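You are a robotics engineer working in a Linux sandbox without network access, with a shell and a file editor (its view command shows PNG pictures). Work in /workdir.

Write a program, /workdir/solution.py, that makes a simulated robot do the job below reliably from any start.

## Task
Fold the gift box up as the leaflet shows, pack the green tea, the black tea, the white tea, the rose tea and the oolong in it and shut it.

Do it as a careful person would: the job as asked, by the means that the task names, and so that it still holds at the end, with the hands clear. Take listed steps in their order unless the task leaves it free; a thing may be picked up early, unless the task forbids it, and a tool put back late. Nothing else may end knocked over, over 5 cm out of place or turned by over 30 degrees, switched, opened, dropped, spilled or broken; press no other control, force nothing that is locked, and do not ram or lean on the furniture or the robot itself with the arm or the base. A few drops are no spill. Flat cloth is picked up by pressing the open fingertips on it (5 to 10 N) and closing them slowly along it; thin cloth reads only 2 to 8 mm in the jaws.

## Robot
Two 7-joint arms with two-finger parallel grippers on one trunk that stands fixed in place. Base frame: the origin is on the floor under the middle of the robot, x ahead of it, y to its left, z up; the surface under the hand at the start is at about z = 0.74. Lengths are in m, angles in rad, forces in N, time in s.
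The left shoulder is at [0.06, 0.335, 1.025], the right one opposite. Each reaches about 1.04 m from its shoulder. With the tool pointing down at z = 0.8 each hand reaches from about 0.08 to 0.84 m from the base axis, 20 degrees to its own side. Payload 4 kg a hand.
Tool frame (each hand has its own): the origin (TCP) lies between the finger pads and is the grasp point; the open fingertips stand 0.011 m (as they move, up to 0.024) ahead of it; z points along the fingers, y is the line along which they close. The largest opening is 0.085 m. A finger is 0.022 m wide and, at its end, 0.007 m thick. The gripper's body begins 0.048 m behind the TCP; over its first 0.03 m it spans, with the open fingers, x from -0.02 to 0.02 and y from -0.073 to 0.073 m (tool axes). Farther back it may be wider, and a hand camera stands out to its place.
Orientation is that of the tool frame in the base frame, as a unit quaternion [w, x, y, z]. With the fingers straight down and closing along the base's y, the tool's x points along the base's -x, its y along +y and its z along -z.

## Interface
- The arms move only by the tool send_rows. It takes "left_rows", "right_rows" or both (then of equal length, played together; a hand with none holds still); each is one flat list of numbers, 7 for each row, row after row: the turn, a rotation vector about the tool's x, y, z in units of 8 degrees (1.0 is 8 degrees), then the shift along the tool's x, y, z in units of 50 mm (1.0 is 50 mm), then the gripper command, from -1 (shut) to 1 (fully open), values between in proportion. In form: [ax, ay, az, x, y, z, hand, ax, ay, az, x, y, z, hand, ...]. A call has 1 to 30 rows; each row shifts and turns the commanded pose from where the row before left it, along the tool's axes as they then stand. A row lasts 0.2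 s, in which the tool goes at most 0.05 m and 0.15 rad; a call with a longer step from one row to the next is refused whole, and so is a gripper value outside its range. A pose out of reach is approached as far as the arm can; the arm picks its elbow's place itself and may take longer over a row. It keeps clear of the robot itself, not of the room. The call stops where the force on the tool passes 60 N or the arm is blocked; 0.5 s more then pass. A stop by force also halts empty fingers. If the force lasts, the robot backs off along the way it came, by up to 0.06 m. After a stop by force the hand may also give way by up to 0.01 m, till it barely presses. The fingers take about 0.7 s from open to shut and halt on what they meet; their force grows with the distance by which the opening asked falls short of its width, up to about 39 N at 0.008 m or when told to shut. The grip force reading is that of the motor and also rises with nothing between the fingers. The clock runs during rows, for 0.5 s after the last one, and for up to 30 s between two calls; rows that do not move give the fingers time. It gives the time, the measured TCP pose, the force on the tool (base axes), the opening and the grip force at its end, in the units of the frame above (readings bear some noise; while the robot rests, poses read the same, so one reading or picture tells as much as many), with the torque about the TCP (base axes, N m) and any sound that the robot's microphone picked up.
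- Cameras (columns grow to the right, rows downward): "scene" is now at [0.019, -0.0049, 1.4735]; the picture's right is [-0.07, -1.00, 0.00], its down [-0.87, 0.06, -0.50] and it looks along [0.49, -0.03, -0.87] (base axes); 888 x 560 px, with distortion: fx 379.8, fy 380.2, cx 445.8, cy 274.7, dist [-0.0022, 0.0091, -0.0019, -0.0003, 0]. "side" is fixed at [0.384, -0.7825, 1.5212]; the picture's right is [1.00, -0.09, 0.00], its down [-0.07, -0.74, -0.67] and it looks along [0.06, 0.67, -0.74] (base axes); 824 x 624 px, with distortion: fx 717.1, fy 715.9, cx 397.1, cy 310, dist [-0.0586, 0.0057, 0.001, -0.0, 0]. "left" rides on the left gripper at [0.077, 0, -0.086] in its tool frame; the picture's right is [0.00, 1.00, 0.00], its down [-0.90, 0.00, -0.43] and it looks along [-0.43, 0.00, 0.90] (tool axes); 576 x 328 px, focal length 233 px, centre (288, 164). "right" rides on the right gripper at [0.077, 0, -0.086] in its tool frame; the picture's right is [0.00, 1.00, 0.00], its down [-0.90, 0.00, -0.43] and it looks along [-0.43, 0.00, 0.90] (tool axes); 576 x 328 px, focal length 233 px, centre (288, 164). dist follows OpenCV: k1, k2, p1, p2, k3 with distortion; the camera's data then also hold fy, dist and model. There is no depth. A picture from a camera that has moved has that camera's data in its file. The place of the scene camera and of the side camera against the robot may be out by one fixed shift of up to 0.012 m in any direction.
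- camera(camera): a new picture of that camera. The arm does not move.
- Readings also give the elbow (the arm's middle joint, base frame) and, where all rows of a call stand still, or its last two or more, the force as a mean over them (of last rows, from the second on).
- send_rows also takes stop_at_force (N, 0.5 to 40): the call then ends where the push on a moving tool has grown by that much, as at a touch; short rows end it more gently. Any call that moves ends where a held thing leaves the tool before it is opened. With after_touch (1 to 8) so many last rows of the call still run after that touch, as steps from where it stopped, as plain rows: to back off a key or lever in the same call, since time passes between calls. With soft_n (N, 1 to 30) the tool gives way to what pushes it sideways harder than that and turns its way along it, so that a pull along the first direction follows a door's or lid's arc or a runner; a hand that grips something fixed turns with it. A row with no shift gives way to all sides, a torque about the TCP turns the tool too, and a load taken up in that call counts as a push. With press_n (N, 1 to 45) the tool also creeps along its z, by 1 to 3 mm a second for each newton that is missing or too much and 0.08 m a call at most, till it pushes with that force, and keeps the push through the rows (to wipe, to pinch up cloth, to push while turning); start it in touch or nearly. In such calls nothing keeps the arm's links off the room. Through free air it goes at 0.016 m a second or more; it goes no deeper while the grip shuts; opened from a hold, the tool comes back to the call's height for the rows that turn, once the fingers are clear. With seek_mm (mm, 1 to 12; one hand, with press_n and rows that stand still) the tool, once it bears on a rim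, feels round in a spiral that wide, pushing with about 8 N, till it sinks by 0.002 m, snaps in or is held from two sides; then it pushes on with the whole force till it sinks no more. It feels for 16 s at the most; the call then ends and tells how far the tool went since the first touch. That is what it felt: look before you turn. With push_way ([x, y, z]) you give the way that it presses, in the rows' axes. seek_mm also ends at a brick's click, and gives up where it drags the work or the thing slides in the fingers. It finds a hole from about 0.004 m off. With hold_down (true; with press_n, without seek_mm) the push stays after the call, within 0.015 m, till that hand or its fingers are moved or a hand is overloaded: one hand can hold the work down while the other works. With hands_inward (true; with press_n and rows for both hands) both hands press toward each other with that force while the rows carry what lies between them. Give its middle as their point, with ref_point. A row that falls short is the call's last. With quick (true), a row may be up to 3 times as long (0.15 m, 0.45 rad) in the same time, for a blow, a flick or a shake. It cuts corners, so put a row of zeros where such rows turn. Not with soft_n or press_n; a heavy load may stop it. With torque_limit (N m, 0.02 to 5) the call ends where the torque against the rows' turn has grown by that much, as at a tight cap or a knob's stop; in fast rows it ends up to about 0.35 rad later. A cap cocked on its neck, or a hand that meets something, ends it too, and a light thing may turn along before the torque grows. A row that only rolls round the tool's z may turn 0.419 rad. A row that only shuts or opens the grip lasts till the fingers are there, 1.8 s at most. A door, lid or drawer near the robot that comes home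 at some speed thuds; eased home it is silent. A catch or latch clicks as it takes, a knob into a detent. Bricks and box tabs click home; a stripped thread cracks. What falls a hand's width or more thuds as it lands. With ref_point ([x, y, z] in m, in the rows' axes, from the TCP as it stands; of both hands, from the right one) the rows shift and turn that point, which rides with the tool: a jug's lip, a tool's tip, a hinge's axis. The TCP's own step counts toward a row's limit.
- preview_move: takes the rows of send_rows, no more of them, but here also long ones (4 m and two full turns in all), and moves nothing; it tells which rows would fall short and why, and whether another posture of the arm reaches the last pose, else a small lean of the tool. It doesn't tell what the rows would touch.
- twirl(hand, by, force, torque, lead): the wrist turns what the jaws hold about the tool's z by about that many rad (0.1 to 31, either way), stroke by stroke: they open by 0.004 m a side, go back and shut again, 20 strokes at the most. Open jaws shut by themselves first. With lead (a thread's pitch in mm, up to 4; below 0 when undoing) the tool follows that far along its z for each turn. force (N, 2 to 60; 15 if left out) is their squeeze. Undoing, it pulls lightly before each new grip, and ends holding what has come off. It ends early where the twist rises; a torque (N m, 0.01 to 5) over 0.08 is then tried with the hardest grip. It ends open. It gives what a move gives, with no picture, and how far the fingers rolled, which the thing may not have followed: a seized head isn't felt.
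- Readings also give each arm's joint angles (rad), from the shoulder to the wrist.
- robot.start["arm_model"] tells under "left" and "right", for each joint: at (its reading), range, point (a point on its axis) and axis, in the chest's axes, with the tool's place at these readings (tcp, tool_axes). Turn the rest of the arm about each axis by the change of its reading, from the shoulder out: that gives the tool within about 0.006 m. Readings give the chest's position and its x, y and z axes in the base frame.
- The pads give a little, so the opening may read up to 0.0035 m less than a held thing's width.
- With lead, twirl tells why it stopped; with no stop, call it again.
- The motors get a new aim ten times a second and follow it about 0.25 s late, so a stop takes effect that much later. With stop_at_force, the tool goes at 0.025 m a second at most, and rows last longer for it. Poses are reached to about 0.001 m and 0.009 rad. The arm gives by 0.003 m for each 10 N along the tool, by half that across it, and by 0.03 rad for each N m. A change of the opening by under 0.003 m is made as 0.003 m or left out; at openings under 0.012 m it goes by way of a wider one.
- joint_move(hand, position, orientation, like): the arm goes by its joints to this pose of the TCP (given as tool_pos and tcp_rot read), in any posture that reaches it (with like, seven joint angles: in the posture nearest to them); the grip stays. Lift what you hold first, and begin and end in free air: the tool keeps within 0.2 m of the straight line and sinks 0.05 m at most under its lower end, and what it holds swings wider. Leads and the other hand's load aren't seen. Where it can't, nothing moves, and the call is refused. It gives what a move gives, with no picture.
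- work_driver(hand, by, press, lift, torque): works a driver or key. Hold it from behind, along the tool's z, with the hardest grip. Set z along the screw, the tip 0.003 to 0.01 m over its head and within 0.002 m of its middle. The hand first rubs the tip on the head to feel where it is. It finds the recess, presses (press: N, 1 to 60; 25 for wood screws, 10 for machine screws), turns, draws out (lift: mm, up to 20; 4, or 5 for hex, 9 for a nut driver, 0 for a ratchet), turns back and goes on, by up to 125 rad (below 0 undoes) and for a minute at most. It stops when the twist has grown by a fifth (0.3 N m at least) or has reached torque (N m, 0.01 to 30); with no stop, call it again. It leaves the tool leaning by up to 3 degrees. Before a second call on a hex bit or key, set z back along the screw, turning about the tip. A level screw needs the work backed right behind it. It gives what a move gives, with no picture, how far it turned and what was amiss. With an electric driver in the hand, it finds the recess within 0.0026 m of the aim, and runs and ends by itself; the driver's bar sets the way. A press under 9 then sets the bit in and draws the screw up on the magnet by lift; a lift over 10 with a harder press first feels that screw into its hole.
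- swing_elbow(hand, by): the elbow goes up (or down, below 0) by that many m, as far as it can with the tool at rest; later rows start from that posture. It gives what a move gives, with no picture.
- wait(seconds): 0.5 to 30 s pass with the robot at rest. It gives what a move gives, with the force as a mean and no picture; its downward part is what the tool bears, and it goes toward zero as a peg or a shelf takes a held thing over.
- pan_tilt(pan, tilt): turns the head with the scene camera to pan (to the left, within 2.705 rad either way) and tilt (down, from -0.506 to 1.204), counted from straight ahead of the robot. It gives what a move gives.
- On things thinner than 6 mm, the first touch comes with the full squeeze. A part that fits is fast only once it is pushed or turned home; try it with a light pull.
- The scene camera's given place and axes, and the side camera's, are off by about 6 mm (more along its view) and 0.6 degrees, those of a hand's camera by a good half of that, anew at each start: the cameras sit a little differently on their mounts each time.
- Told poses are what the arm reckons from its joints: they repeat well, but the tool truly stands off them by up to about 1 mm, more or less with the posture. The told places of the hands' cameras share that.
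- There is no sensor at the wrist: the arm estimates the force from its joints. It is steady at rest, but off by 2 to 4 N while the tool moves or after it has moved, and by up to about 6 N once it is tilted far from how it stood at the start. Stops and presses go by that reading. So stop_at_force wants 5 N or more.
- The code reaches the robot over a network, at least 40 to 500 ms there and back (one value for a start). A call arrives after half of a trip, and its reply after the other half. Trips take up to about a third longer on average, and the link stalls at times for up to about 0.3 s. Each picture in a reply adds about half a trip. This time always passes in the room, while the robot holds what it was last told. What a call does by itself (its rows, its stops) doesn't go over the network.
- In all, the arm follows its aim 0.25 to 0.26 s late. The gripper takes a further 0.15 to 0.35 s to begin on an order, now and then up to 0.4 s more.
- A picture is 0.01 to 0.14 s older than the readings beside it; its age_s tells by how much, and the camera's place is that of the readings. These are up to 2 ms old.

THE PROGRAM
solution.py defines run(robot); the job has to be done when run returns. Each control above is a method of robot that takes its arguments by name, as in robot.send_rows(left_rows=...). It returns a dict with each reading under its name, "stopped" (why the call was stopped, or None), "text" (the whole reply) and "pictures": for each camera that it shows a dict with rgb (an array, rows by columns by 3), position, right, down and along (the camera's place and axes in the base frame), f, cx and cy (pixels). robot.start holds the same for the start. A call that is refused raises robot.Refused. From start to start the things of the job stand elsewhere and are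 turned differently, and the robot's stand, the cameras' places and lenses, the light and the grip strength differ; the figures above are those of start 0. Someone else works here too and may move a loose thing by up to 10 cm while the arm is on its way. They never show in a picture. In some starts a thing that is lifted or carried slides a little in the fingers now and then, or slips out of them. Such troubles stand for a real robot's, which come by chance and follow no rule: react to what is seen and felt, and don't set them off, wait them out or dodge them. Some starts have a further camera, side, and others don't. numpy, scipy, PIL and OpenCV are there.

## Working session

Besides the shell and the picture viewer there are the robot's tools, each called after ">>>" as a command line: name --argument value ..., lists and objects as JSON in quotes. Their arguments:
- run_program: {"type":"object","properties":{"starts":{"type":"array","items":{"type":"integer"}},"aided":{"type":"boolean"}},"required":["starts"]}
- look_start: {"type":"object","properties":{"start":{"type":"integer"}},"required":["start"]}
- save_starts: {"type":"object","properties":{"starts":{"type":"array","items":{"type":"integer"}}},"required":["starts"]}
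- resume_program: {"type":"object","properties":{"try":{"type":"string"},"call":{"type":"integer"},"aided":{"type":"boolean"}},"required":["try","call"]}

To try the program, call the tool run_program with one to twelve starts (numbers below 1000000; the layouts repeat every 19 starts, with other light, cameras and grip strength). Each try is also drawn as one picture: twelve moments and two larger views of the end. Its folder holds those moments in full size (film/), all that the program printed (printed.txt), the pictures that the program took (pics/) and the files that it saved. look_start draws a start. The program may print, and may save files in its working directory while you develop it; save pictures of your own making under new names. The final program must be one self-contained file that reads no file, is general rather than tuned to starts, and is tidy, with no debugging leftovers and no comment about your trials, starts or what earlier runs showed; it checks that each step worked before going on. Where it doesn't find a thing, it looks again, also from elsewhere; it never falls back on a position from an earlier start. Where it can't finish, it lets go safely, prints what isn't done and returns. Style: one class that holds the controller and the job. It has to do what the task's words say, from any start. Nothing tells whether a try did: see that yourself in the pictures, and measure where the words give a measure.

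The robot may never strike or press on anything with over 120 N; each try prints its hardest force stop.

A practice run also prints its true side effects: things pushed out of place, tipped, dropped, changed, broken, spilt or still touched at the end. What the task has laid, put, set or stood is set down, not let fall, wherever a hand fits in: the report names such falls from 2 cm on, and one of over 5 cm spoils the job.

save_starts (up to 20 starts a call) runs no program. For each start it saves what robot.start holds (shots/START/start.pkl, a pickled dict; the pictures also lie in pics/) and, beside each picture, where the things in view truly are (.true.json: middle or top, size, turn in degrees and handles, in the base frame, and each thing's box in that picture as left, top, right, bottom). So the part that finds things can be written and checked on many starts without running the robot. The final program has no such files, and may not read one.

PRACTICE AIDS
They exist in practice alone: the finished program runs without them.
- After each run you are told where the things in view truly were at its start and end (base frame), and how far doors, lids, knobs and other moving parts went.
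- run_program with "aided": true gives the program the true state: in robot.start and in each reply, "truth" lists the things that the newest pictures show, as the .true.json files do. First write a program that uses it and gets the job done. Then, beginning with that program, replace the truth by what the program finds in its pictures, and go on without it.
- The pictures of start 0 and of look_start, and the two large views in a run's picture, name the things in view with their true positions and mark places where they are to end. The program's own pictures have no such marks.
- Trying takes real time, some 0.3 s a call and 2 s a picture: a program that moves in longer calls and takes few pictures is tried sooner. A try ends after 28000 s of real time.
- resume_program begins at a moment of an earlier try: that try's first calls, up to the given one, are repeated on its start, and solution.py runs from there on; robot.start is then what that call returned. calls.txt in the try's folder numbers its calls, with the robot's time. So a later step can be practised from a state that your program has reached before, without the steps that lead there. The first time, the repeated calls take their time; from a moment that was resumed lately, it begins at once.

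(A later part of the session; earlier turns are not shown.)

```bash
cd /workdir/v; cat look.py tea.py job.py aid.py
```

```text
    # ------------------------------------------------------------------ looking

    def spread(self, place, panels=(), mounts=0):
        """How far each unknown may be off: the box's place, the panels just folded, the mounts."""
        angles = [10 if name in panels else 1.5 if abs(angle) > 5 else 0.3 for name, angle in self.angle.items()]
        return np.concatenate([(place, place, place / 3), angles, mounts * MOUNT_PLAY])

    def view_from_above(self, hand, x, y, camera):
        """Picture of the table round a point, taken by a hand from as near over it as it gets."""
        place, rot = np.array([x, y, TABLE + 215]) + 30 * yawed(camera)[:, 0], hand_down(camera)
        while np.linalg.norm(place - WRIST * rot[:, 2] - SHOULDER[hand]) > REACH[1]:
            place[:2] += (SHOULDER[hand] - place)[:2] / 100
        self.approach({hand: (place, rot, OPEN, 1), OTHER[hand]: self.parked(OTHER[hand])})
        return self.take(hand)

    def fit_mounts(self, views):
        state = self.scan_pose([view for view in views if view.index], self.state(), 30)
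        state, share = self.refine(views, state, self.spread(20, mounts=1), (16, 10, 6, 3, 2, 2))
        if share > 0.6:
            self.adopt(state)
        return share > 0.6

    def calibrate(self):
        """Look at the flat blank from several sides, to tell its place from how the cameras sit."""
        for _ in range(3):
            middle = placed(self.pose, (BLANK_MIDDLE, 0, 0))[:2]
            views = [self.view_from_above(hand, *middle, 180 + SIGN[hand] * aside)
                     for hand in HANDS for aside in (10, 110)]
            self.park()
            if self.fit_mounts(views + [self.take(camera) for camera in CAMERAS]):
                return
            self.search_blank()
        raise RuntimeError("the blank does not look as it should")

    def search_blank(self):
        for pan in (0, 0.5, -0.5):
            self.robot.pan_tilt(pan=pan, tilt=HEAD_TILT)
            state = self.find_blank(self.take("scene"))
            if pan:
                self.robot.pan_tilt(pan=0, tilt=HEAD_TILT)
            if state is not None:
                return self.adopt(state)
        raise RuntimeError("the blank is not in view")

    def survey(self):
        self.park()
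        self.search_blank()
        self.calibrate()
        view = self.take("scene")
        self.table_edge = self.find_table_edge(view)
        self.spot_teas(view)

    def spot_teas(self, view):
        """Note where the teas in a picture lie; those that it does not show keep their places."""
        front = self.table_edge - 10
        self.teas.update(self.find_teas(view, (front, -540), (760 - front, 1080), 3, 15))

    def scan_pose(self, views, state, reach, count=21):
        for index, span in enumerate((reach, reach, reach / 3)):
            state = self.scan(views, state, UNKNOWNS[index], state[index] + np.linspace(-span, span, count))
        return state

    def fit_box(self, views, expected):
        """Fit the box to pictures, given the angles that the panels just folded should have; it is
        sought in ever wider bounds till the pictures bear it out."""
        before, after = self.state(), self.state()
        after[[UNKNOWNS.index(name) for name in expected]] = list(expected.values())
        fits = []
        for reach in (0, 30, 150):
            for state in (after, before) if expected else (before,):
                for scale in (1, 1 / 3):
                    if reach:
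                        state = self.scan_pose(views, state, reach * scale)
                    for name in expected:
                        state = self.scan(views, state, name, np.arange(-48, 135, 6))
                state, share = self.refine(views, state, self.spread(5, expected))
                fits.append((self.overlap(views, state), share, state))
            _, share, state = max(fits, key=lambda fit: fit[0])
            if share > 0.75:
                break
        self.adopt(state)
        return share

    def look(self, expected):
        """Park the hands and see how the box and the teas stand."""
        self.park()
        views = [self.take(camera) for camera in CAMERAS]
        self.fit_box(views, expected)
        self.spot_teas(views[0])

    def begin(self, goals):
        """Bring the hands to where their work begins, and see that the box is still in its place."""
        self.approach(goals)
        if self.doubted is not None and np.linalg.norm(self.pose - self.doubted) < 4:
            self.doubted = None     # a second look has borne this place out
            return
        views, state = [self.take(hand) for hand in goals], self.state()
        if (self.refine(views, state, self.spread(2))[1] < 0.25
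                or self.overlap(views, self.scan_pose(views, state, 72, 19)) > 1.01 * self.overlap(views, state)):
            self.doubted = self.pose
            raise LookupError("the box seems to have moved")

    def sight_tea(self, hand, name, frame):
        """The frame of a grip, put right by what the hand sees just over the tea."""
        view = self.take(hand)
        for tea in self.find_teas(view, np.subtract(frame[:2], 75), (150, 150), 2, 10).values():
            if np.linalg.norm(tea[:2] - frame[:2]) < 15:
                tea = self.fit_tea(view, tea)
                return (*tea[:2], frame[2] + wrapped(tea[2] - frame[2], 90))
        del self.teas[name]
        raise LookupError(f"the {name} is no longer there")

    def search_tea(self, name):
        """Look for a tea with the hands' cameras, over the box and on both sides of it."""
        for hand, x, y in (("right", *self.pose[:2]), ("left", 350, 250), ("right", 350, -300),
                           ("left", 600, 200), ("right", 600, -250)):
            view = self.view_from_above(hand, x, y, 180 + 90 * SIGN[hand])
            found = self.find_teas(view, (x - 200, y - 200), (400, 400), 2, 15)
            if name in found:
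                self.teas[name] = found[name]
                return
        raise RuntimeError(f"the {name} is nowhere to be seen")

    # ------------------------------------------------------------------ teas

    def in_box_frame(self, tea, pose=None):
        """(u, v) of a tea's pose, seen from the box or from another pose."""
        return seen_from(self.pose if pose is None else pose, (*tea[:2], TABLE))[:2]

    def in_the_way(self, tea, path, margin=0):
        """Whether a tea lies where the blank and the hands beside it pass on a path."""
        places = [self.in_box_frame(tea, pose) for pose in path]
        return any(-220 - margin < u < 360 + margin and abs(v) < 195 + margin for u, v in places)

    def is_packed(self, name):
        if name not in self.teas:
            return False
        tea = self.teas[name]
        return (np.linalg.norm(self.in_box_frame(tea) - SLOTS, axis=1).min() < 12
                and abs(wrapped(tea[2] - self.pose[2], 90)) < 20)

    def reaches(self, hand, waypoint):
        wrist = waypoint[0] - WRIST * waypoint[1][:, 2]
        return REACH[0] < np.linalg.norm(wrist - SHOULDER[hand]) < REACH[1]

    def on_tea(self, frame, tilt, lift, opening, rows=1):
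        """Waypoint with the jaws round a tea that is lifted so far off the table; the frame's yaw
        is the azimuth of the hand's camera."""
        place, rot, _, _ = self.at((0, 0, 7 + lift), hand_down(0, tilt), TEA_WIDTH, frame=frame)
        return place, rot, opening, rows

    def choose_grip(self, hand, name):
        """(frame, tilt, opening) of the grip on a tea that leaves the hand the most room."""
        x, y, yaw = self.teas[name]
        things = [self.rim_points(self.state())[0]]
        things += [placed(tea, TEA_RIM) for other, tea in self.teas.items() if other != name]
        things = np.vstack(things)
        grips = []
        for quarter in range(-1, 3):
            azimuth = 180 + 90 * SIGN[hand] * (1 + quarter) + wrapped(yaw, 90)
            if SIGN[hand] * (azimuth - 180) < -10:
                continue
            for tilt in (0, 12, -12, 22, -22):
                frame = (x, y, azimuth)
                if not all(self.reaches(hand, self.on_tea(frame, tilt, lift, 0)) for lift in (0, 70)):
                    continue
                place, rot, _, _ = self.on_tea(frame, tilt, 0, 0)
                side, gap, ahead = ((things - place) @ rot).T
                height = finger_length(TEA_WIDTH) - ahead
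                for opening in (64, 54):
                    room = np.max([
                        side - np.interp(height, (38, 45, 100, 105), (11, 14, 20, 99)),
                        -side - np.interp(height, (38, 45, 100, 105), (11, 14, 20, 56)),
                        abs(gap) - np.interp(height, (0, 35, 42), (opening / 2 + 8, opening / 2 + 13, 75)),
                        -4 * height], axis=0).min()
                    score = min(room, 10) - abs(quarter) - abs(tilt) / 8 - (64 - opening) / 4
                    grips.append((score, frame, tilt, opening))
        if not grips:
            raise RuntimeError(f"the {name} is out of reach")
        return max(grips, key=lambda grip: grip[0])[1:]

    def holds_tea(self, hand):
        return self.opening(hand) < TEA_WIDTH + 4 and self.reply[hand + "_grip_force"] > 8

    def move_tea(self, hand, name, route):
        """Pick a tea up and set it down; route gives its (frame, lift) on the way and at the end
        from the frame in which it is gripped."""
        frame, tilt, opening = self.choose_grip(hand, name)
        self.approach({hand: self.on_tea(frame, tilt, 120, opening)})
        self.go(hand, self.on_tea(frame, tilt, 65, opening))
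        frame = self.sight_tea(hand, name, frame)
        floor = 2 * HALF * self.is_inside(frame)
        grip = TEA_WIDTH - 4
        self.go(hand, self.on_tea(frame, tilt, 45, opening), self.on_tea(frame, tilt, floor, opening),
                self.on_tea(frame, tilt, floor, opening), self.on_tea(frame, tilt, floor, grip, 5), step=20)
        if not self.holds_tea(hand):
            raise RuntimeError(f"the jaws have missed the {name}")
        *way, (goal, floor) = route(frame)
        self.carrying = True
        del self.teas[name]
        self.go(hand, *(self.on_tea(spot, tilt, lift, grip) for spot, lift in way), step=30)
        self.go(hand, self.on_tea(goal, tilt, floor + 6, grip), self.on_tea(goal, tilt, floor - 0.3, grip, 2),
                step=15)
        self.carrying = False
        self.go(hand, self.on_tea(goal, tilt, floor, 51, 4), self.on_tea(goal, tilt, 70, 51), step=25)

    def is_inside(self, tea):
        u, v = self.in_box_frame(tea)
        return abs(u) < 80 and abs(v) < 90

    def set_aside(self, name, path):
        """Carry a tea to the nearest free place that is out of the way."""
        tea = self.teas[name]
        others = [other[:2] for key, other in self.teas.items() if key != name]
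        spots = [np.array([x, y], float) for x in range(int(self.table_edge) + 70, 660, 15)
                 for y in range(-450, 451, 15)]
        hand = "left" if self.in_box_frame(tea)[1] > 0 else "right"
        spots = [spot for spot in spots if not self.in_the_way(spot, path, 20)
                 and self.in_box_frame(spot, path[-1])[1] * SIGN[hand] > 0
                 and np.linalg.norm(spot - SHOULDER[hand][:2]) > 310
                 and all(np.linalg.norm(spot - other) > 85 for other in others)]
        if not spots:
            raise RuntimeError(f"there is no free place for the {name}")
        spot = min(spots, key=lambda spot: np.linalg.norm(spot - tea[:2]))

        def route(frame):
            goal = (*spot, frame[2])
            lift = 51 if self.is_inside(frame) else 24
            return [(frame, lift), (goal, lift), (goal, 0)]

        self.move_tea(hand, name, route)
        self.teas[name] = np.array([*spot, tea[2]])

    def pack_tea(self, name, attempt):
        """Carry a tea round to the box's side, low over its wall and down into a free slot."""
        if name not in self.teas:
            self.search_tea(name)
            if self.is_packed(name):
                return
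        tea = self.teas[name]
        v = self.in_box_frame(tea)[1]
        hand = "left" if v > 0 else "right"
        others = [self.in_box_frame(other) for key, other in self.teas.items() if key != name]
        free = [slot for slot in SLOTS if all(np.abs(other - slot).max() > 46 for other in others)]
        if not free:
            raise RuntimeError(f"there is no free place in the box for the {name}")
        slot = max(free, key=lambda slot: slot[1] * SIGN[hand])

        def spot(u, v):
            return (*placed(self.pose, (u, v, 0))[:2], self.pose[2] + 180 + 90 * SIGN[hand])

        def route(frame):
            if self.is_inside(frame):
                way = [(frame, 26), (spot(*slot), 26)]
            else:
                lift = 24 if abs(v) > 150 else 51
                way = [(frame, lift), ((*spot(slot[0], 180 * SIGN[hand])[:2], frame[2]), lift),
                       (spot(slot[0], 180 * SIGN[hand]), lift), (spot(slot[0], 140 * SIGN[hand]), 51),
                       (spot(*slot), 51)]
            return way + [(spot(*slot), 2 * HALF)]

        self.move_tea(hand, name, route)

    # ------------------------------------------------------------------ placing the blank

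    def slide_path(self, goal):
        """Poses that lead the flat blank to a goal without its reaching farther back than it has to."""
        corners = [(u, v, 0) for _, outline in PANELS.values() for u, v in outline]
        path = np.linspace(self.pose, goal, 9)
        back = np.array([placed(pose, corners)[:, 0].max() for pose in path])
        path[:, 0] -= np.maximum(0, back - max(back[0], back[-1]))
        return path

    def slide_blank(self, path):
        """Hold the flat blank lightly by its edges between a pad of each hand, and slide it along
        the path as far as they reach."""
        def pad(hand, grip, pose, gap, z, rows=1):
            side = SIGN[hand]
            return self.at((grip[0], side * (grip[1] + gap), z), hand_down(0, 14, 90 * side), 30, rows,
                           (0, -15 * side, 0), pose)

        def reach(grip):
            within = [all(self.reaches(hand, pad(hand, grip, pose, 9, z)) for hand in HANDS for z in (0, 50))
                      for pose in path]
            return (within + [False]).index(False)

        def both(stages, step):
            self.move({hand: [pad(hand, grip, *stage) for stage in stages] for hand in HANDS}, step)

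        grip = max(EDGE_GRIPS, key=reach)
        path = path[:reach(grip)]
        if len(path) < 2:
            raise RuntimeError("the blank is out of reach")
        self.begin({hand: pad(hand, grip, path[0], 9, 50) for hand in HANDS})
        both([(path[0], 9, 5), (path[0], 9, -1.5, 2), (path[0], -4, -1.5, 3)], 25)
        self.pose = path[-1].copy()
        both([(pose, -4, -1.5) for pose in path[1:]], 15)
        both([(path[-1], 8, -1.5, 3), (path[-1], 8, 50)], 25)

    # ------------------------------------------------------------------ the job

    def ear_is_in(self, name):
        return self.angle[name] > 84

    def is_near(self, goal):
        return np.linalg.norm(self.pose[:2] - goal[:2]) < 12 and abs(wrapped(self.pose[2] - goal[2])) < 5

    def clear_way(self, path):
        """Set aside the teas that lie in the way; tells whether there were any."""
        names = [name for name, tea in self.teas.items() if self.in_the_way(tea, path)]
        for name in sorted(names, key=lambda name: -abs(self.in_box_frame(self.teas[name])[1])):
            self.set_aside(name, path)
            self.park()
        return bool(names)

    def step(self, what, done, act, expected, tries=3, way=None):
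        """Repeat an action till a look shows its result.  expected holds the angles that it should
        give; way gives the poses of the box that have to be clear of teas first."""
        attempt = 0
        for _ in range(tries + 6):
            if done() or attempt == tries:
                break
            folded = {}
            try:
                if not (way and self.clear_way(way())):
                    folded = expected
                    act(attempt)
            except LookupError as trouble:
                print(f"{what}: {trouble}")
                folded = {}
            except (RuntimeError, self.robot.Refused) as trouble:
                print(f"{what}: {trouble}")
                self.back_off()
            attempt += folded is expected
            self.look(folded)
        if not done():
            raise RuntimeError(f"could not {what}")

    def fold(self, what, done, act, expected, tries=3):
        self.step(what, done, act, expected, tries, lambda: [self.pose])

    def fold_up(self):
        angle = self.angle
        goal = np.array([np.clip(self.table_edge + 150, 410, 460), BOX_Y, 0])
        self.step("slide the blank into place", lambda: self.is_near(goal),
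                  lambda _: self.slide_blank(self.slide_path(goal)), {}, 4, lambda: self.slide_path(goal))
        self.calibrate()
        for hand in ("right", "left"):
            self.fold(f"fold the {hand} side up", lambda: angle[hand + " side"] > 72,
                      lambda attempt: self.fold_side(hand, attempt), {hand + " side": 88, hand + " front ear": -20, hand + " back ear": -20})
        for hand in HANDS:
            ears = (hand + " front ear", hand + " back ear")
            self.fold(f"fold the {hand} ears in", lambda: all(map(self.ear_is_in, ears)),
                      lambda attempt: self.fold_ears(hand, attempt), dict.fromkeys((hand + " side", *ears), 90))
        front = ("front wall", "wall top", "inner wall")
        self.fold("bend the inner wall", lambda: angle["wall top"] + angle["inner wall"] > 45, self.crease_front,
                  dict(zip(front, (0, 25, 35))))
        self.fold("roll the inner wall over", lambda: angle["front wall"] > 80, self.roll_front,
                  dict.fromkeys(front, 90))
        angle.update({"wall top": 90, "inner wall": 90})
        self.fold("lock the front wall", lambda: self.locked, self.lock_front, {})
        for hand in ("right", "left"):
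            self.fold(f"fold the {hand} wing in", lambda: angle[hand + " wing"] > 80,
                      lambda attempt: self.fold_wing(hand, attempt), {hand + " wing": 87})
        goal = np.array([370, BOX_Y, 0])
        self.fold("draw the tray near", lambda: angle["flap"] > 48 or self.is_near(goal),
                  lambda _: self.drag_tray(goal), {})
        self.fold("fold the flap in", lambda: angle["flap"] > 48, self.fold_flap, {"flap": 60})
        self.fold("raise the back wall", lambda: angle["back wall"] > 30, self.raise_back,
                  {"back wall": 41, "lid": 6, "flap": 60})
        self.fold("press the front wall home", lambda: self.locked, self.lock_front, {})

    def pack(self):
        for name in TEAS:
            self.step(f"pack the {name}", lambda: self.is_packed(name),
                      lambda attempt: self.pack_tea(name, attempt), {}, 5)

    def is_shut(self):
        return self.angle["back wall"] + self.angle["lid"] > 176

    def run(self):
        try:
            self.survey()
            self.fold_up()
            self.pack()
            self.step("shut the lid", self.is_shut, self.shut_lid, {"back wall": 88, "lid": 92, "flap": 90}, 1)
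        except (RuntimeError, self.robot.Refused) as trouble:
            print(f"Not done: {trouble}.")


def run(robot):
    GiftBoxJob(robot).run()


# ---------------------------------------------------------------- development only
import pickle, sys
np.set_printoptions(precision=1, suppress=True, linewidth=220)
SHORT = {"front wall": "A", "wall top": "B", "inner wall": "C", "back wall": "D", "lid": "E", "flap": "F"}
def short(n): return SHORT.get(n) or "".join(w[0] for w in n.split())
def things(t): return t["things"] if isinstance(t, dict) else (t or [])
def hinge_name(n): return n[9:].replace("lid wing", "wing").replace("lid flap", "flap")
def tpose(t, k=0): return np.array([1000 * t["centre"][0], 1000 * t["centre"][1], wrapped(t["yaw"] + k)])
class Counted:
    def __init__(s, r): s._r = r; s.n = 0; s.start = r.start; s.Refused = r.Refused
    def __getattr__(s, k):
        def f(**kw):
            s.n += 1; return getattr(s._r, k)(**kw)
        return f
class Dev(GiftBoxJob):
    def __init__(s, robot):
        s.log = open("log.txt", "w"); s.data = []; s.prev = {}; s.T = {}; s.last_line = ""
        super().__init__(Counted(robot))
    def say(s, *a): print(*a, file=s.log, flush=True)
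    def changes(s, truth):
        o = []
        for t in things(truth):
            if "now" in t:
                n = short(hinge_name(t["name"]))
                if abs(t["now"] - s.prev.get(n, 0)) > 1.5: o.append(f"{n}={t['now']:.0f}"); s.prev[n] = t["now"]
            elif t["name"] == "gift box" and s.pose is not None:
                d = seen_from(s.pose, 1000 * np.array(t["centre"])); a = wrapped(t["yaw"] + 90 - s.pose[2])
                if abs(d[:2]).max() > 2.5 or abs(a) > 1.5 or d[2] > 2.5: o.append(f"box({d[0]:.0f},{d[1]:.0f},{d[2]:.0f},{a:.0f})")
            elif t["name"] in TEAS:
                p = 1000 * np.array(t["centre"])
                if np.linalg.norm(p - s.prev.setdefault(t["name"], p)) > 3 and s.pose is not None:
                    o.append(f"{t['name'][:5]}{np.round(seen_from(s.pose, p)).astype(int).tolist()}y{t['yaw']:.0f}".replace(" ", "")); s.prev[t["name"]] = p
        return " ".join(o)
    def move(s, ways, step=45):
        f = sys._getframe(1)
        while f.f_code.co_name in ("go", "move", "approach", "begin", "outer", "both"): f = f.f_back
        try: super().move(ways, step)
        finally:
            o = ""
            if s.pose is not None and f.f_code.co_name not in ("park", "view_from_above"):
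                for h in ways:
                    p, R = s.measured(h); tip = seen_from(s.pose, p + R[:, 2] * finger_length(s.opening(h)))
                    o += f" |{h[0]} {np.round(tip).astype(int).tolist()} F{np.round(s.force(h)).astype(int).tolist()} w{s.opening(h):.0f} g{s.reply[h + '_grip_force']:.0f}".replace(", ", ",")
            s.say(s.robot.n, f"{s.reply['time_s']:.0f}s {f.f_code.co_name}{o}", s.changes(s.reply.get("truth")), s.reply.get("heard") or "", (s.reply["stopped"] or "")[:90],
                  *[l[:200] for l in s.reply["text"].split("\n") if "out of reach" in l])
    def take(s, cam):
        r = s.robot.camera(camera=cam); truth = things(r.get("truth")); s.T.update({t["name"]: t for t in truth})
        f = sys._getframe(1)
        while f.f_code.co_name.startswith("<"): f = f.f_back
        s.data.append(dict(n=s.robot.n, tag=f.f_code.co_name, cam=cam, pic={k: v for k, v in r["pictures"][cam].items() if k != "rgb"}, truth=truth,
                           state=None if s.pose is None else s.state(), read={k: v for k, v in s.reply.items() if k.startswith(("left", "right"))}))
        pickle.dump(s.data, open("data.pkl", "wb"))
        return s.view_of(cam, r["pictures"][cam])
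    def fit_mounts(s, views):
        ok = super().fit_mounts(views)
        s.say("CAL", ok, s.pose, "err", s.pose - tpose(s.T["gift box"], 90) if "gift box" in s.T else "", s.mounts.ravel()); return ok
    def fit_box(s, views, expected):
        s.q = super().fit_box(views, expected); return s.q
    def look(s, expected):
        s.T = {}; super().look(expected)
        A = {hinge_name(n): t["now"] for n, t in s.T.items() if "now" in t}
        line = f"LOOK {s.robot.n} {s.reply['time_s']:.0f}s q{s.q:.2f} {s.pose} " + (f"err{s.pose - tpose(s.T['gift box'], 90)} " if "gift box" in s.T else "")
        line += " ".join(f"{short(n)}={a:.0f}" + (f"/{A[n]:.0f}" if n in A and abs(A[n] - a) > 2.5 else "") for n, a in s.angle.items() if abs(a) > 2.5 or abs(A.get(n, 0)) > 2.5)
        line += "".join(f" !{n}" if n not in s.teas else f" !{n}{s.teas[n] - tpose(s.T[n])}" for n in TEAS if n in s.T and (n not in s.teas or np.linalg.norm((s.teas[n] - tpose(s.T[n]))[:2]) > 8))
        s.say(line); s.last_line = line
        s.data[-1]["after"] = dict(state=s.state(), teas=dict(s.teas), edge=s.table_edge, clicks=s.locked); pickle.dump(s.data, open("data.pkl", "wb"))
    def begin(s, goals):
        try: super().begin(goals)
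        except LookupError: s.say("MOVED?"); raise
    def sight_tea(s, hand, name, frame):
        f = super().sight_tea(hand, name, frame)
        if name in s.T: s.say("SIGHT", name, np.round(np.subtract(f, tpose(s.T[name])), 1))
        return f
    def restore(s, blob):
        s.adopt(np.array(blob["state"])); s.teas = {k: np.array(v) for k, v in blob["teas"].items()}; s.table_edge = blob["edge"]; s.locked = bool(blob["clicks"])
        s.survey = lambda: None; s.calibrate = lambda: None
RESUME = None
def run(robot):
    j = Dev(robot)
    if RESUME: j.restore(RESUME)
    j.run(); print(j.last_line)
    if j.is_shut() and j.T:
        j.approach({"right": j.at((-110, 0, 110), hand_down(180, 20, 180), 85)}); j.take("right")
        print({short(hinge_name(n)): round(t["now"]) for n, t in j.T.items() if "now" in t})
```

>>> run_program --starts '[9,6]' --aided true

```text
start 9: the program ran to its end; ended at 468 s after 238 calls; force stops 0; side effects: none; picture: runs/072_start9/film.png
truly, at the start (base frame, m): gift box middle [0.619, 0.017, 0.741], turned -13.0 degrees; green tea middle [0.39, 0.313, 0.748], turned 127.0 degrees; gift box inside top [0.619, 0.019, 0.743], turned -13.0 degrees; black tea middle [0.362, 0.109, 0.748], turned 55.0 degrees; white tea middle [0.357, 0.188, 0.748], turned 77.0 degrees; rose tea middle [0.565, -0.356, 0.748], turned 156.0 degrees; oolong middle [0.394, -0.329, 0.748], turned -4.0 degrees; gift box inner wall middle [0.585, -0.131, 0.741], turned to 0.0 degrees (shut 90.0, open 0.0); gift box wall top middle [0.59, -0.108, 0.741], turned to -0.0 degrees (shut 90.0, open 0.0); gift box left front ear middle [0.485, -0.06, 0.741], turned to -0.0 degrees (shut 90.0, open 0.0); gift box front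 wall middle [0.596, -0.083, 0.741], turned to -0.0 degrees (shut 90.0, open 0.0); gift box right front ear middle [0.705, -0.111, 0.741], turned to -0.0 degrees (shut 90.0, open 0.0); gift box left back ear middle [0.532, 0.143, 0.741], turned to 0.0 degrees (shut 90.0, open 0.0); gift box left side middle [0.509, 0.043, 0.741], turned to 0.0 degrees (shut 90.0, open 0.0); gift box left lid wing middle [0.564, 0.239, 0.741], turned to 0.0 degrees (shut 90.0, open 0.0); gift box right side middle [0.729, -0.008, 0.741], turned to 0.0 degrees (shut 90.0, open 0.0)
truly, at the end (base frame, m): gift box middle [0.383, -0.049, 0.742], turned -92.0 degrees; green tea middle [0.39, 0.313, 0.748], turned 127.0 degrees; gift box inside top [0.385, -0.049, 0.743], turned -92.0 degrees; black tea middle [0.463, 0.361, 0.748], turned 56.0 degrees; white tea middle [0.357, 0.188, 0.748], turned 77.0 degrees; rose tea middle [0.565, -0.356, 0.748], turned 156.0 degrees; oolong middle [0.394, -0.329, 0.748], turned -4.0 degrees; gift box left side middle [0.386, 0.044, 0.763], turned to 85.6 degrees (shut 90.0, open 0.0); gift box left back ear middle [0.463, 0.017, 0.765], turned to 91.6 degrees (shut 90.0, open 0.0); gift box right side middle [0.38, -0.143, 0.763], turned to 83.5 degrees (shut 90.0, open 0.0); gift box right back ear middle [0.458, -0.121, 0.766], turned to 91.7 degrees (shut 90.0, open 0.0); gift box right lid wing middle [0.583, -0.159, 0.742], turned to 0.0 degrees (shut 90.0, open 0.0); gift box left front ear middle [0.311, 0.02, 0.765], turned to 98.1 degrees (shut 90.0, open 0.0); gift box left lid wing middle [0.591, 0.047, 0.742], turned to 0.0 degrees (shut 90.0, open 0.0); gift box right front ear middle [0.306, -0.113, 0.766], turned to 97.0 degrees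 (shut 90.0, open 0.0); gift box back wall middle [0.486, -0.052, 0.742], turned to -0.0 degrees (shut 90.0, open 0.0)
truly, parts that move: gift box inner wall turns from 90 (shut) to 0 (open) degrees: 0 at the start, -0.4 to 35.8 on the way, 13.8 at the end; gift box wall top turns from 90 (shut) to 0 (open) degrees: -0 at the start, -0 to 149.5 on the way, 81.3 at the end; gift box left front ear turns from 90 (shut) to 0 (open) degrees: -0 at the start, -44.4 to 172 on the way, 98.1 at the end; gift box front wall turns from 90 (shut) to 0 (open) degrees: -0 at the start, -0 to 9.5 on the way, 1.8 at the end; gift box right front ear turns from 90 (shut) to 0 (open) degrees: -0 at the start, -48.3 to 170.8 on the way, 97 at the end; gift box left back ear turns from 90 (shut) to 0 (open) degrees: 0 at the start, -44.3 to 161.6 on the way, 91.6 at the end; gift box left side turns from 90 (shut) to 0 (open) degrees: 0 at the start, 0 to 150.7 on the way, 85.6 at the end; gift box left lid wing turns from 90 (shut) to 0 (open) degrees: 0 at the start, 0 to 0 on the way, 0 at the end
roll the inner wall over: a pose is out of reach
roll the inner wall over: a pose is out of reach
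Not done: could not roll the inner wall over.
LOOK 238 467s q0.87 [383.8 -49.5  -1.8] err[ 0.8 -0.5  0.2] A=18 B=4 C=86 ls=85 lfe=96 lbe=96/92 rs=82 rfe=96 rbe=95/92

start 6: the program ran to its end; ended at 696 s after 391 calls; force stops 0; side effects: none; picture: runs/072_start6/film.png
truly, at the start (base frame, m): gift box middle [0.498, -0.086, 0.741], turned -138.0 degrees; green tea middle [0.342, 0.153, 0.748], turned -107.0 degrees; gift box inside top [0.499, -0.087, 0.743], turned -138.0 degrees; black tea middle [0.624, 0.229, 0.748], turned 102.0 degrees; white tea middle [0.396, 0.31, 0.748], turned 66.0 degrees; rose tea middle [0.32, -0.185, 0.748], turned 165.0 degrees; oolong middle [0.421, -0.323, 0.748], turned 7.0 degrees; gift box right back ear middle [0.483, -0.238, 0.741], turned to 0.0 degrees (shut 90.0, open 0.0); gift box back wall middle [0.567, -0.162, 0.741], turned to -0.0 degrees (shut 90.0, open 0.0); gift box right side middle [0.414, -0.162, 0.741], turned to 0.0 degrees (shut 90.0, open 0.0); gift box right lid wing middle [0.558, -0.306, 0.741], turned to 0.0 degrees (shut 90.0, open 0.0); gift box lid middle [0.633, -0.235, 0.741], turned to 0.0 degrees (shut 90.0, open 0.0); gift box left front ear middle [0.51, 0.068, 0.741], turned to -0.0 degrees (shut 90.0, open 0.0); gift box left back ear middle [0.65, -0.086, 0.741], turned to 0.0 degrees (shut 90.0, open 0.0); gift box right front ear middle [0.343, -0.084, 0.741], turned to -0.0 degrees (shut 90.0, open 0.0); gift box front wall middle [0.428, -0.009, 0.741], turned to -0.0 degrees (shut 90.0, open 0.0)
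truly, at the end (base frame, m): gift box middle [0.421, -0.054, 0.741], turned -90.0 degrees; green tea middle [0.458, -0.002, 0.751], turned -90.0 degrees; gift box inside top [0.422, -0.054, 0.743], turned -90.0 degrees; black tea middle [0.394, 0.001, 0.751], turned 90.0 degrees; white tea middle [0.426, -0.052, 0.751], turned 90.0 degrees; rose tea middle [0.458, -0.108, 0.751], turned 180.0 degrees; oolong middle [0.394, -0.107, 0.751], turned 0.0 degrees; gift box wall top middle [0.342, -0.053, 0.785], turned to 90.6 degrees (shut 90.0, open 0.0); gift box front wall middle [0.339, -0.053, 0.763], turned to 89.3 degrees (shut 90.0, open 0.0); gift box lid flap middle [0.35, -0.053, 0.767], turned to 86.5 degrees (shut 90.0, open 0.0); gift box inner wall middle [0.346, -0.053, 0.763], turned to 88.4 degrees (shut 90.0, open 0.0); gift box right front ear middle [0.342, -0.118, 0.763], turned to 89.5 degrees (shut 90.0, open 0.0); gift box left front ear middle [0.342, 0.011, 0.763], turned to 89.5 degrees (shut 90.0, open 0.0); gift box lid middle [0.428, -0.054, 0.785], turned to 92.9 degrees (shut 90.0, open 0.0); gift box right lid wing middle [0.425, -0.141, 0.768], turned to 87.5 degrees (shut 90.0, open 0.0); gift box right side middle [0.421, -0.145, 0.763], turned to 89.7 degrees (shut 90.0, open 0.0)
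truly, parts that move: gift box right back ear turns from 90 (shut) to 0 (open) degrees: 0 at the start, -42.6 to 165.2 on the way, 89.3 at the end; gift box back wall turns from 90 (shut) to 0 (open) degrees: -0 at the start, -0.1 to 90.6 on the way, 87 at the end; gift box right side turns from 90 (shut) to 0 (open) degrees: 0 at the start, 0 to 150.2 on the way, 89.7 at the end; gift box right lid wing turns from 90 (shut) to 0 (open) degrees: 0 at the start, 0 to 152.5 on the way, 87.5 at the end; gift box lid turns from 90 (shut) to 0 (open) degrees: 0 at the start, -0.1 to 92.9 on the way, 92.9 at the end; gift box left front ear turns from 90 (shut) to 0 (open) degrees: -0 at the start, -59 to 169.3 on the way, 89.5 at the end; gift box left back ear turns from 90 (shut) to 0 (open) degrees: 0 at the start, -58.9 to 163.5 on the way, 89.3 at the end; gift box right front ear turns from 90 (shut) to 0 (open) degrees: -0 at the start, -42.6 to 161.9 on the way, 89.5 at the end
LOOK 389 689s q0.76 [422.1 -55.1   0. ] err[ 1.1 -1.1  0. ] A=88 B=90 C=90 D=87 E=93 F=127 ls=89 lfe=94/90 lbe=96/89 lw=89 rs=88 rfe=92 rbe=96/89 rw=86 !white tea[11. 25. 15.] !rose tea[ 45.  69. 270.]
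{'lw': 89, 'ls': 90, 'rw': 88, 'rs': 90, 'lbe': 89, 'rbe': 89, 'lfe': 90, 'rfe': 90, 'E': 93, 'B': 91, 'A': 89, 'F': 86, 'C': 88}
```

```bash
cd /workdir; grep -v "park\|view_from" runs/072_start9/log.txt | cut -c1-230 | awk '/crease_front/{f=1} f' | head -90; grep LOOK runs/072_start9/log.txt | cut -c1-200 | head -8
```

```text
152 312s crease_front |l [15,0,68] F[0,3,1] w0 g21 |r [-135,0,63] F[-1,1,-1] w85 g0   
155 315s hold_down |l [15,0,6] F[1,1,0] w0 g21   
156 316s hold_down |l [15,0,4] F[-6,8,31] w0 g21   
157 317s hold_down |l [15,0,4] F[4,-2,33] w0 g21   
158 318s hold_down |l [15,0,4] F[5,2,36] w0 g22   
159 320s catch_edge |r [-129,1,1] F[-16,1,-1] w86 g0   
160 322s crease_front |r [-109,0,29] F[-9,0,4] w86 g1 C=36 B=25  
161 326s crease_front |r [-191,0,34] F[0,1,-1] w0 g21 C=15 B=9  
162 328s crease_front |l [-102,0,69] F[-1,2,-1] w0 g21   
163 329s hold_down |l [-102,0,6] F[1,1,0] w0 g21   
164 331s hold_down |l [-101,0,4] F[-1,7,30] w0 g21   
165 332s hold_down |l [-101,0,4] F[1,-2,28] w0 g21   
166 335s crease_front |r [-172,1,4] F[-19,-1,7] w0 g21 box(2,3,2,-0) C=18  
167 338s crease_front |r [-113,1,28] F[-4,0,0] w0 g21 box(2,3,2,-0) C=32 B=89  
168 340s crease_front |r [-185,0,70] F[-1,1,0] w0 g21 box(2,3,2,-0) B=44 C=16  
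169 342s crease_front |l [-60,-1,69] F[1,0,1] w0 g21 box(0,5,2,-0)  
LOOK 174 348s q0.94 [406.  -50.4   0.2] err[ 1.  -1.4  0.2] B=26 C=34 ls=85 lfe=96 lbe=96/92 rs=85 rfe=95 rbe=95/92
175 357s roll_front |l [15,0,68] F[0,1,-2] w0 g15 |r [-123,-30,88] F[0,1,0] w85 g0   
178 360s hold_down |l [15,0,6] F[1,1,2] w0 g15   
179 361s hold_down |l [16,-1,4] F[-4,7,24] w0 g14   
180 362s hold_down |l [16,-1,4] F[5,-3,28] w0 g15   
181 363s hold_down |l [16,-1,4] F[2,3,32] w0 g15   
182 366s roll_front |r [-110,-29,21] F[-31,-4,12] w86 g0   
183 370s roll_front |r [-56,-30,67] F[-4,1,1] w85 g1 C=27 A=10 B=109  
184 372s roll_front |r [-68,-30,52] F[0,1,3] w40 g0 A=-0  
185 374s roll_front |r [-68,-30,48] F[0,0,2] w38 g0   
186 375s roll_front |r [-66,-30,44] F[1,0,2] w35 g0   
187 376s roll_front |r [-65,-30,41] F[1,0,3] w35 g0 B=108  
188 379s roll_front |l [-52,14,37] F[1,1,-2] w0 g15   
189 380s roll_front |r [-56,-29,38] F[-1,1,2] w55 g0   
190 381s roll_front |l [-52,15,26] F[0,1,0] w0 g15   
191 382s roll_front |l [-56,15,20] F[0,1,0] w0 g15   
192 384s roll_front |l [-61,15,15] F[-1,0,0] w0 g15   
193 385s roll_front |r [-60,-30,36] F[-1,1,4] w50 g0 B=104  
194 386s roll_front |r [-60,-30,5] F[2,1,2] w50 g0 box(-19,-1,2,-0) rfe=106 C=30 lfe=105 B=144  
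195 388s roll_front |r [-66,-30,5] F[0,-1,1] w36 g0 box(-18,-1,2,-1) A=2 lfe=106  
196 389s roll_front |r [-69,-29,5] F[0,0,0] w28 g0 box(-18,0,2,-1)  
197 391s roll_front |r [-71,-30,5] F[1,0,1] w24 g0 box(-18,-1,2,-1) C=28  
198 396s roll_front |l [-77,68,63] F[-1,-1,-2] w0 g15 box(-18,-1,2,-1) B=146  
199 398s roll_front |r [-73,-30,6] F[0,1,1] w20 g0 box(-18,-1,2,-1) C=26 ls=84 rs=84  
200 399s roll_front |r [-75,-30,7] F[0,0,0] w16 g0 box(-18,-1,2,-0)  
201 400s roll_front |r [-77,-30,7] F[1,0,1] w12 g0 box(-18,-1,2,-0) lfe=104  
202 402s roll_front |r [-79,-30,8] F[0,0,1] w10 g0 box(-19,-1,2,-0)  
203 403s roll_front |r [-81,-30,8] F[-1,-1,1] w5 g0 box(-19,-1,2,-0)  
204 404s roll_front |r [-80,-30,4] F[-1,-1,2] w5 g0 box(-19,-1,1,-0) rfe=109 lfe=109 B=149  
205 405s roll_front |l [-77,68,54] F[-1,1,-2] w0 g15 box(-19,-1,1,-0)  
206 407s roll_front |l [-76,65,45] F[-1,-6,9] w0 g15 box(-19,-1,2,-0) lfe=112 ls=89  
207 409s roll_front |r [-78,-30,4] F[-1,0,0] w10 g0 box(-21,1,2,-1) rfe=111 C=15 ls=92 B=93  
208 411s roll_front |r [-80,-30,4] F[-1,0,0] w4 g0 box(-21,1,2,-1) B=89  
209 413s roll_front |l [-76,66,42] F[-1,-2,17] w0 g14 box(-21,1,1,-1)  
210 415s roll_front |r [-78,-30,3] F[-1,0,-1] w10 g0 box(-21,1,1,-1)  
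211 417s roll_front |r [-80,-30,3] F[-1,0,-2] w5 g0 box(-21,1,1,-1)  
212 418s roll_front |l [-76,66,42] F[-1,0,24] w0 g15 box(-21,1,1,-1)  
213 421s roll_front |r [-78,-30,4] F[-2,0,-1] w10 g0 box(-21,1,1,-1)  
214 423s roll_front |r [-81,-30,4] F[0,1,0] w4 g0 box(-21,1,1,-1)  
215 425s roll_front |r [-78,-30,3] F[-1,0,0] w14 g0 box(-21,1,1,-1) rfe=109  
216 426s roll_front |l [-76,66,42] F[-1,-3,3] w0 g15 box(-22,1,2,-1)  
217 429s roll_front |r [-74,-30,6] F[0,0,-1] w75 g0 box(-23,1,2,-2) rfe=97 B=81  
218 430s roll_front |r [-74,-30,66] F[0,0,-1] w75 g0 box(-23,1,2,-2)  
219 431s roll_front |l [-78,67,70] F[-1,1,-3] w0 g15 box(-23,1,2,-2) lfe=98 ls=86  
LOOK 224 436s q0.88 [383.9 -50.1  -1.7] err[ 0.9 -1.1  0.3] A=18 B=3 C=86 ls=85 lfe=96 lbe=96/92 rs=83 rfe=95 rbe=95/92
225 445s roll_front |l [30,82,111] F[-1,-1,-1] w0 g21 |r [-48,-119,135] F[-2,1,0] w85 g0    right hand out of reach, approached as far as the arm can: row 6 (row 6: joint 4 at its end (1 is at the shoulder); short by 0.044 m and 0
226 448s back_off |l [54,102,162] F[-2,0,-1] w15 g0   
227 450s back_off |r [-65,-141,188] F[-1,1,0] w85 g0   
LOOK 231 452s q0.88 [383.8 -49.6  -1.8] err[ 0.8 -0.6  0.2] A=18 B=3 C=86 ls=85 lfe=96 lbe=96/92 rs=82 rfe=96 rbe=95/92
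232 459s roll_front |l [29,83,111] F[0,1,0] w0 g15 |r [-48,-119,135] F[-1,1,0] w85 g0    right hand out of reach, approached as far as the arm can: row 6 (row 6: joint 4 at its end (1 is at the shoulder); short by 0.044 m and 0.14
233 462s back_off |l [53,102,163] F[-1,-1,1] w15 g0   
234 464s back_off |r [-64,-140,188] F[-1,2,-2] w85 g0   
LOOK 238 467s q0.87 [383.8 -49.5  -1.8] err[ 0.8 -0.5  0.2] A=18 B=4 C=86 ls=85 lfe=96 lbe=96/92 rs=82 rfe=96 rbe=95/92
LOOK 29 49s q0.97 [619.1  16.9  77.1] err[ 0.1 -0.1  0.1] 
LOOK 40 74s q0.98 [555.6  23.9  57.6] err[-0.4 -0.1  0.6] 
LOOK 51 98s q0.97 [516.1  30.2  44.9] err[ 0.1 -0.8 -0.1] 
LOOK 62 122s q0.98 [410.8 -54.1  -0. ] err[-0.2 -0.1 -0. ] 
LOOK 92 178s q0.96 [410.2 -54.1   0. ] err[ 0.2 -1.1  0. ] rs=84 rfe=-21 rbe=-19
LOOK 109 212s q0.93 [408.5 -55.1  -0. ] err[ 0.5 -1.1 -0. ] ls=84 lfe=-20 lbe=-16 rs=84 rfe=-22 rbe=-19
LOOK 129 258s q0.90 [406.7 -56.2  -0. ] err[ 0.7 -0.2 -0. ] ls=86 lfe=96 lbe=96/92 rs=84 rfe=-22 rbe=-19
LOOK 151 305s q0.92 [404.9 -54.1   0.1] err[-0.1 -1.1  0.1] ls=86 lfe=96 lbe=96/92 rs=85 rfe=95 rbe=95/92
```

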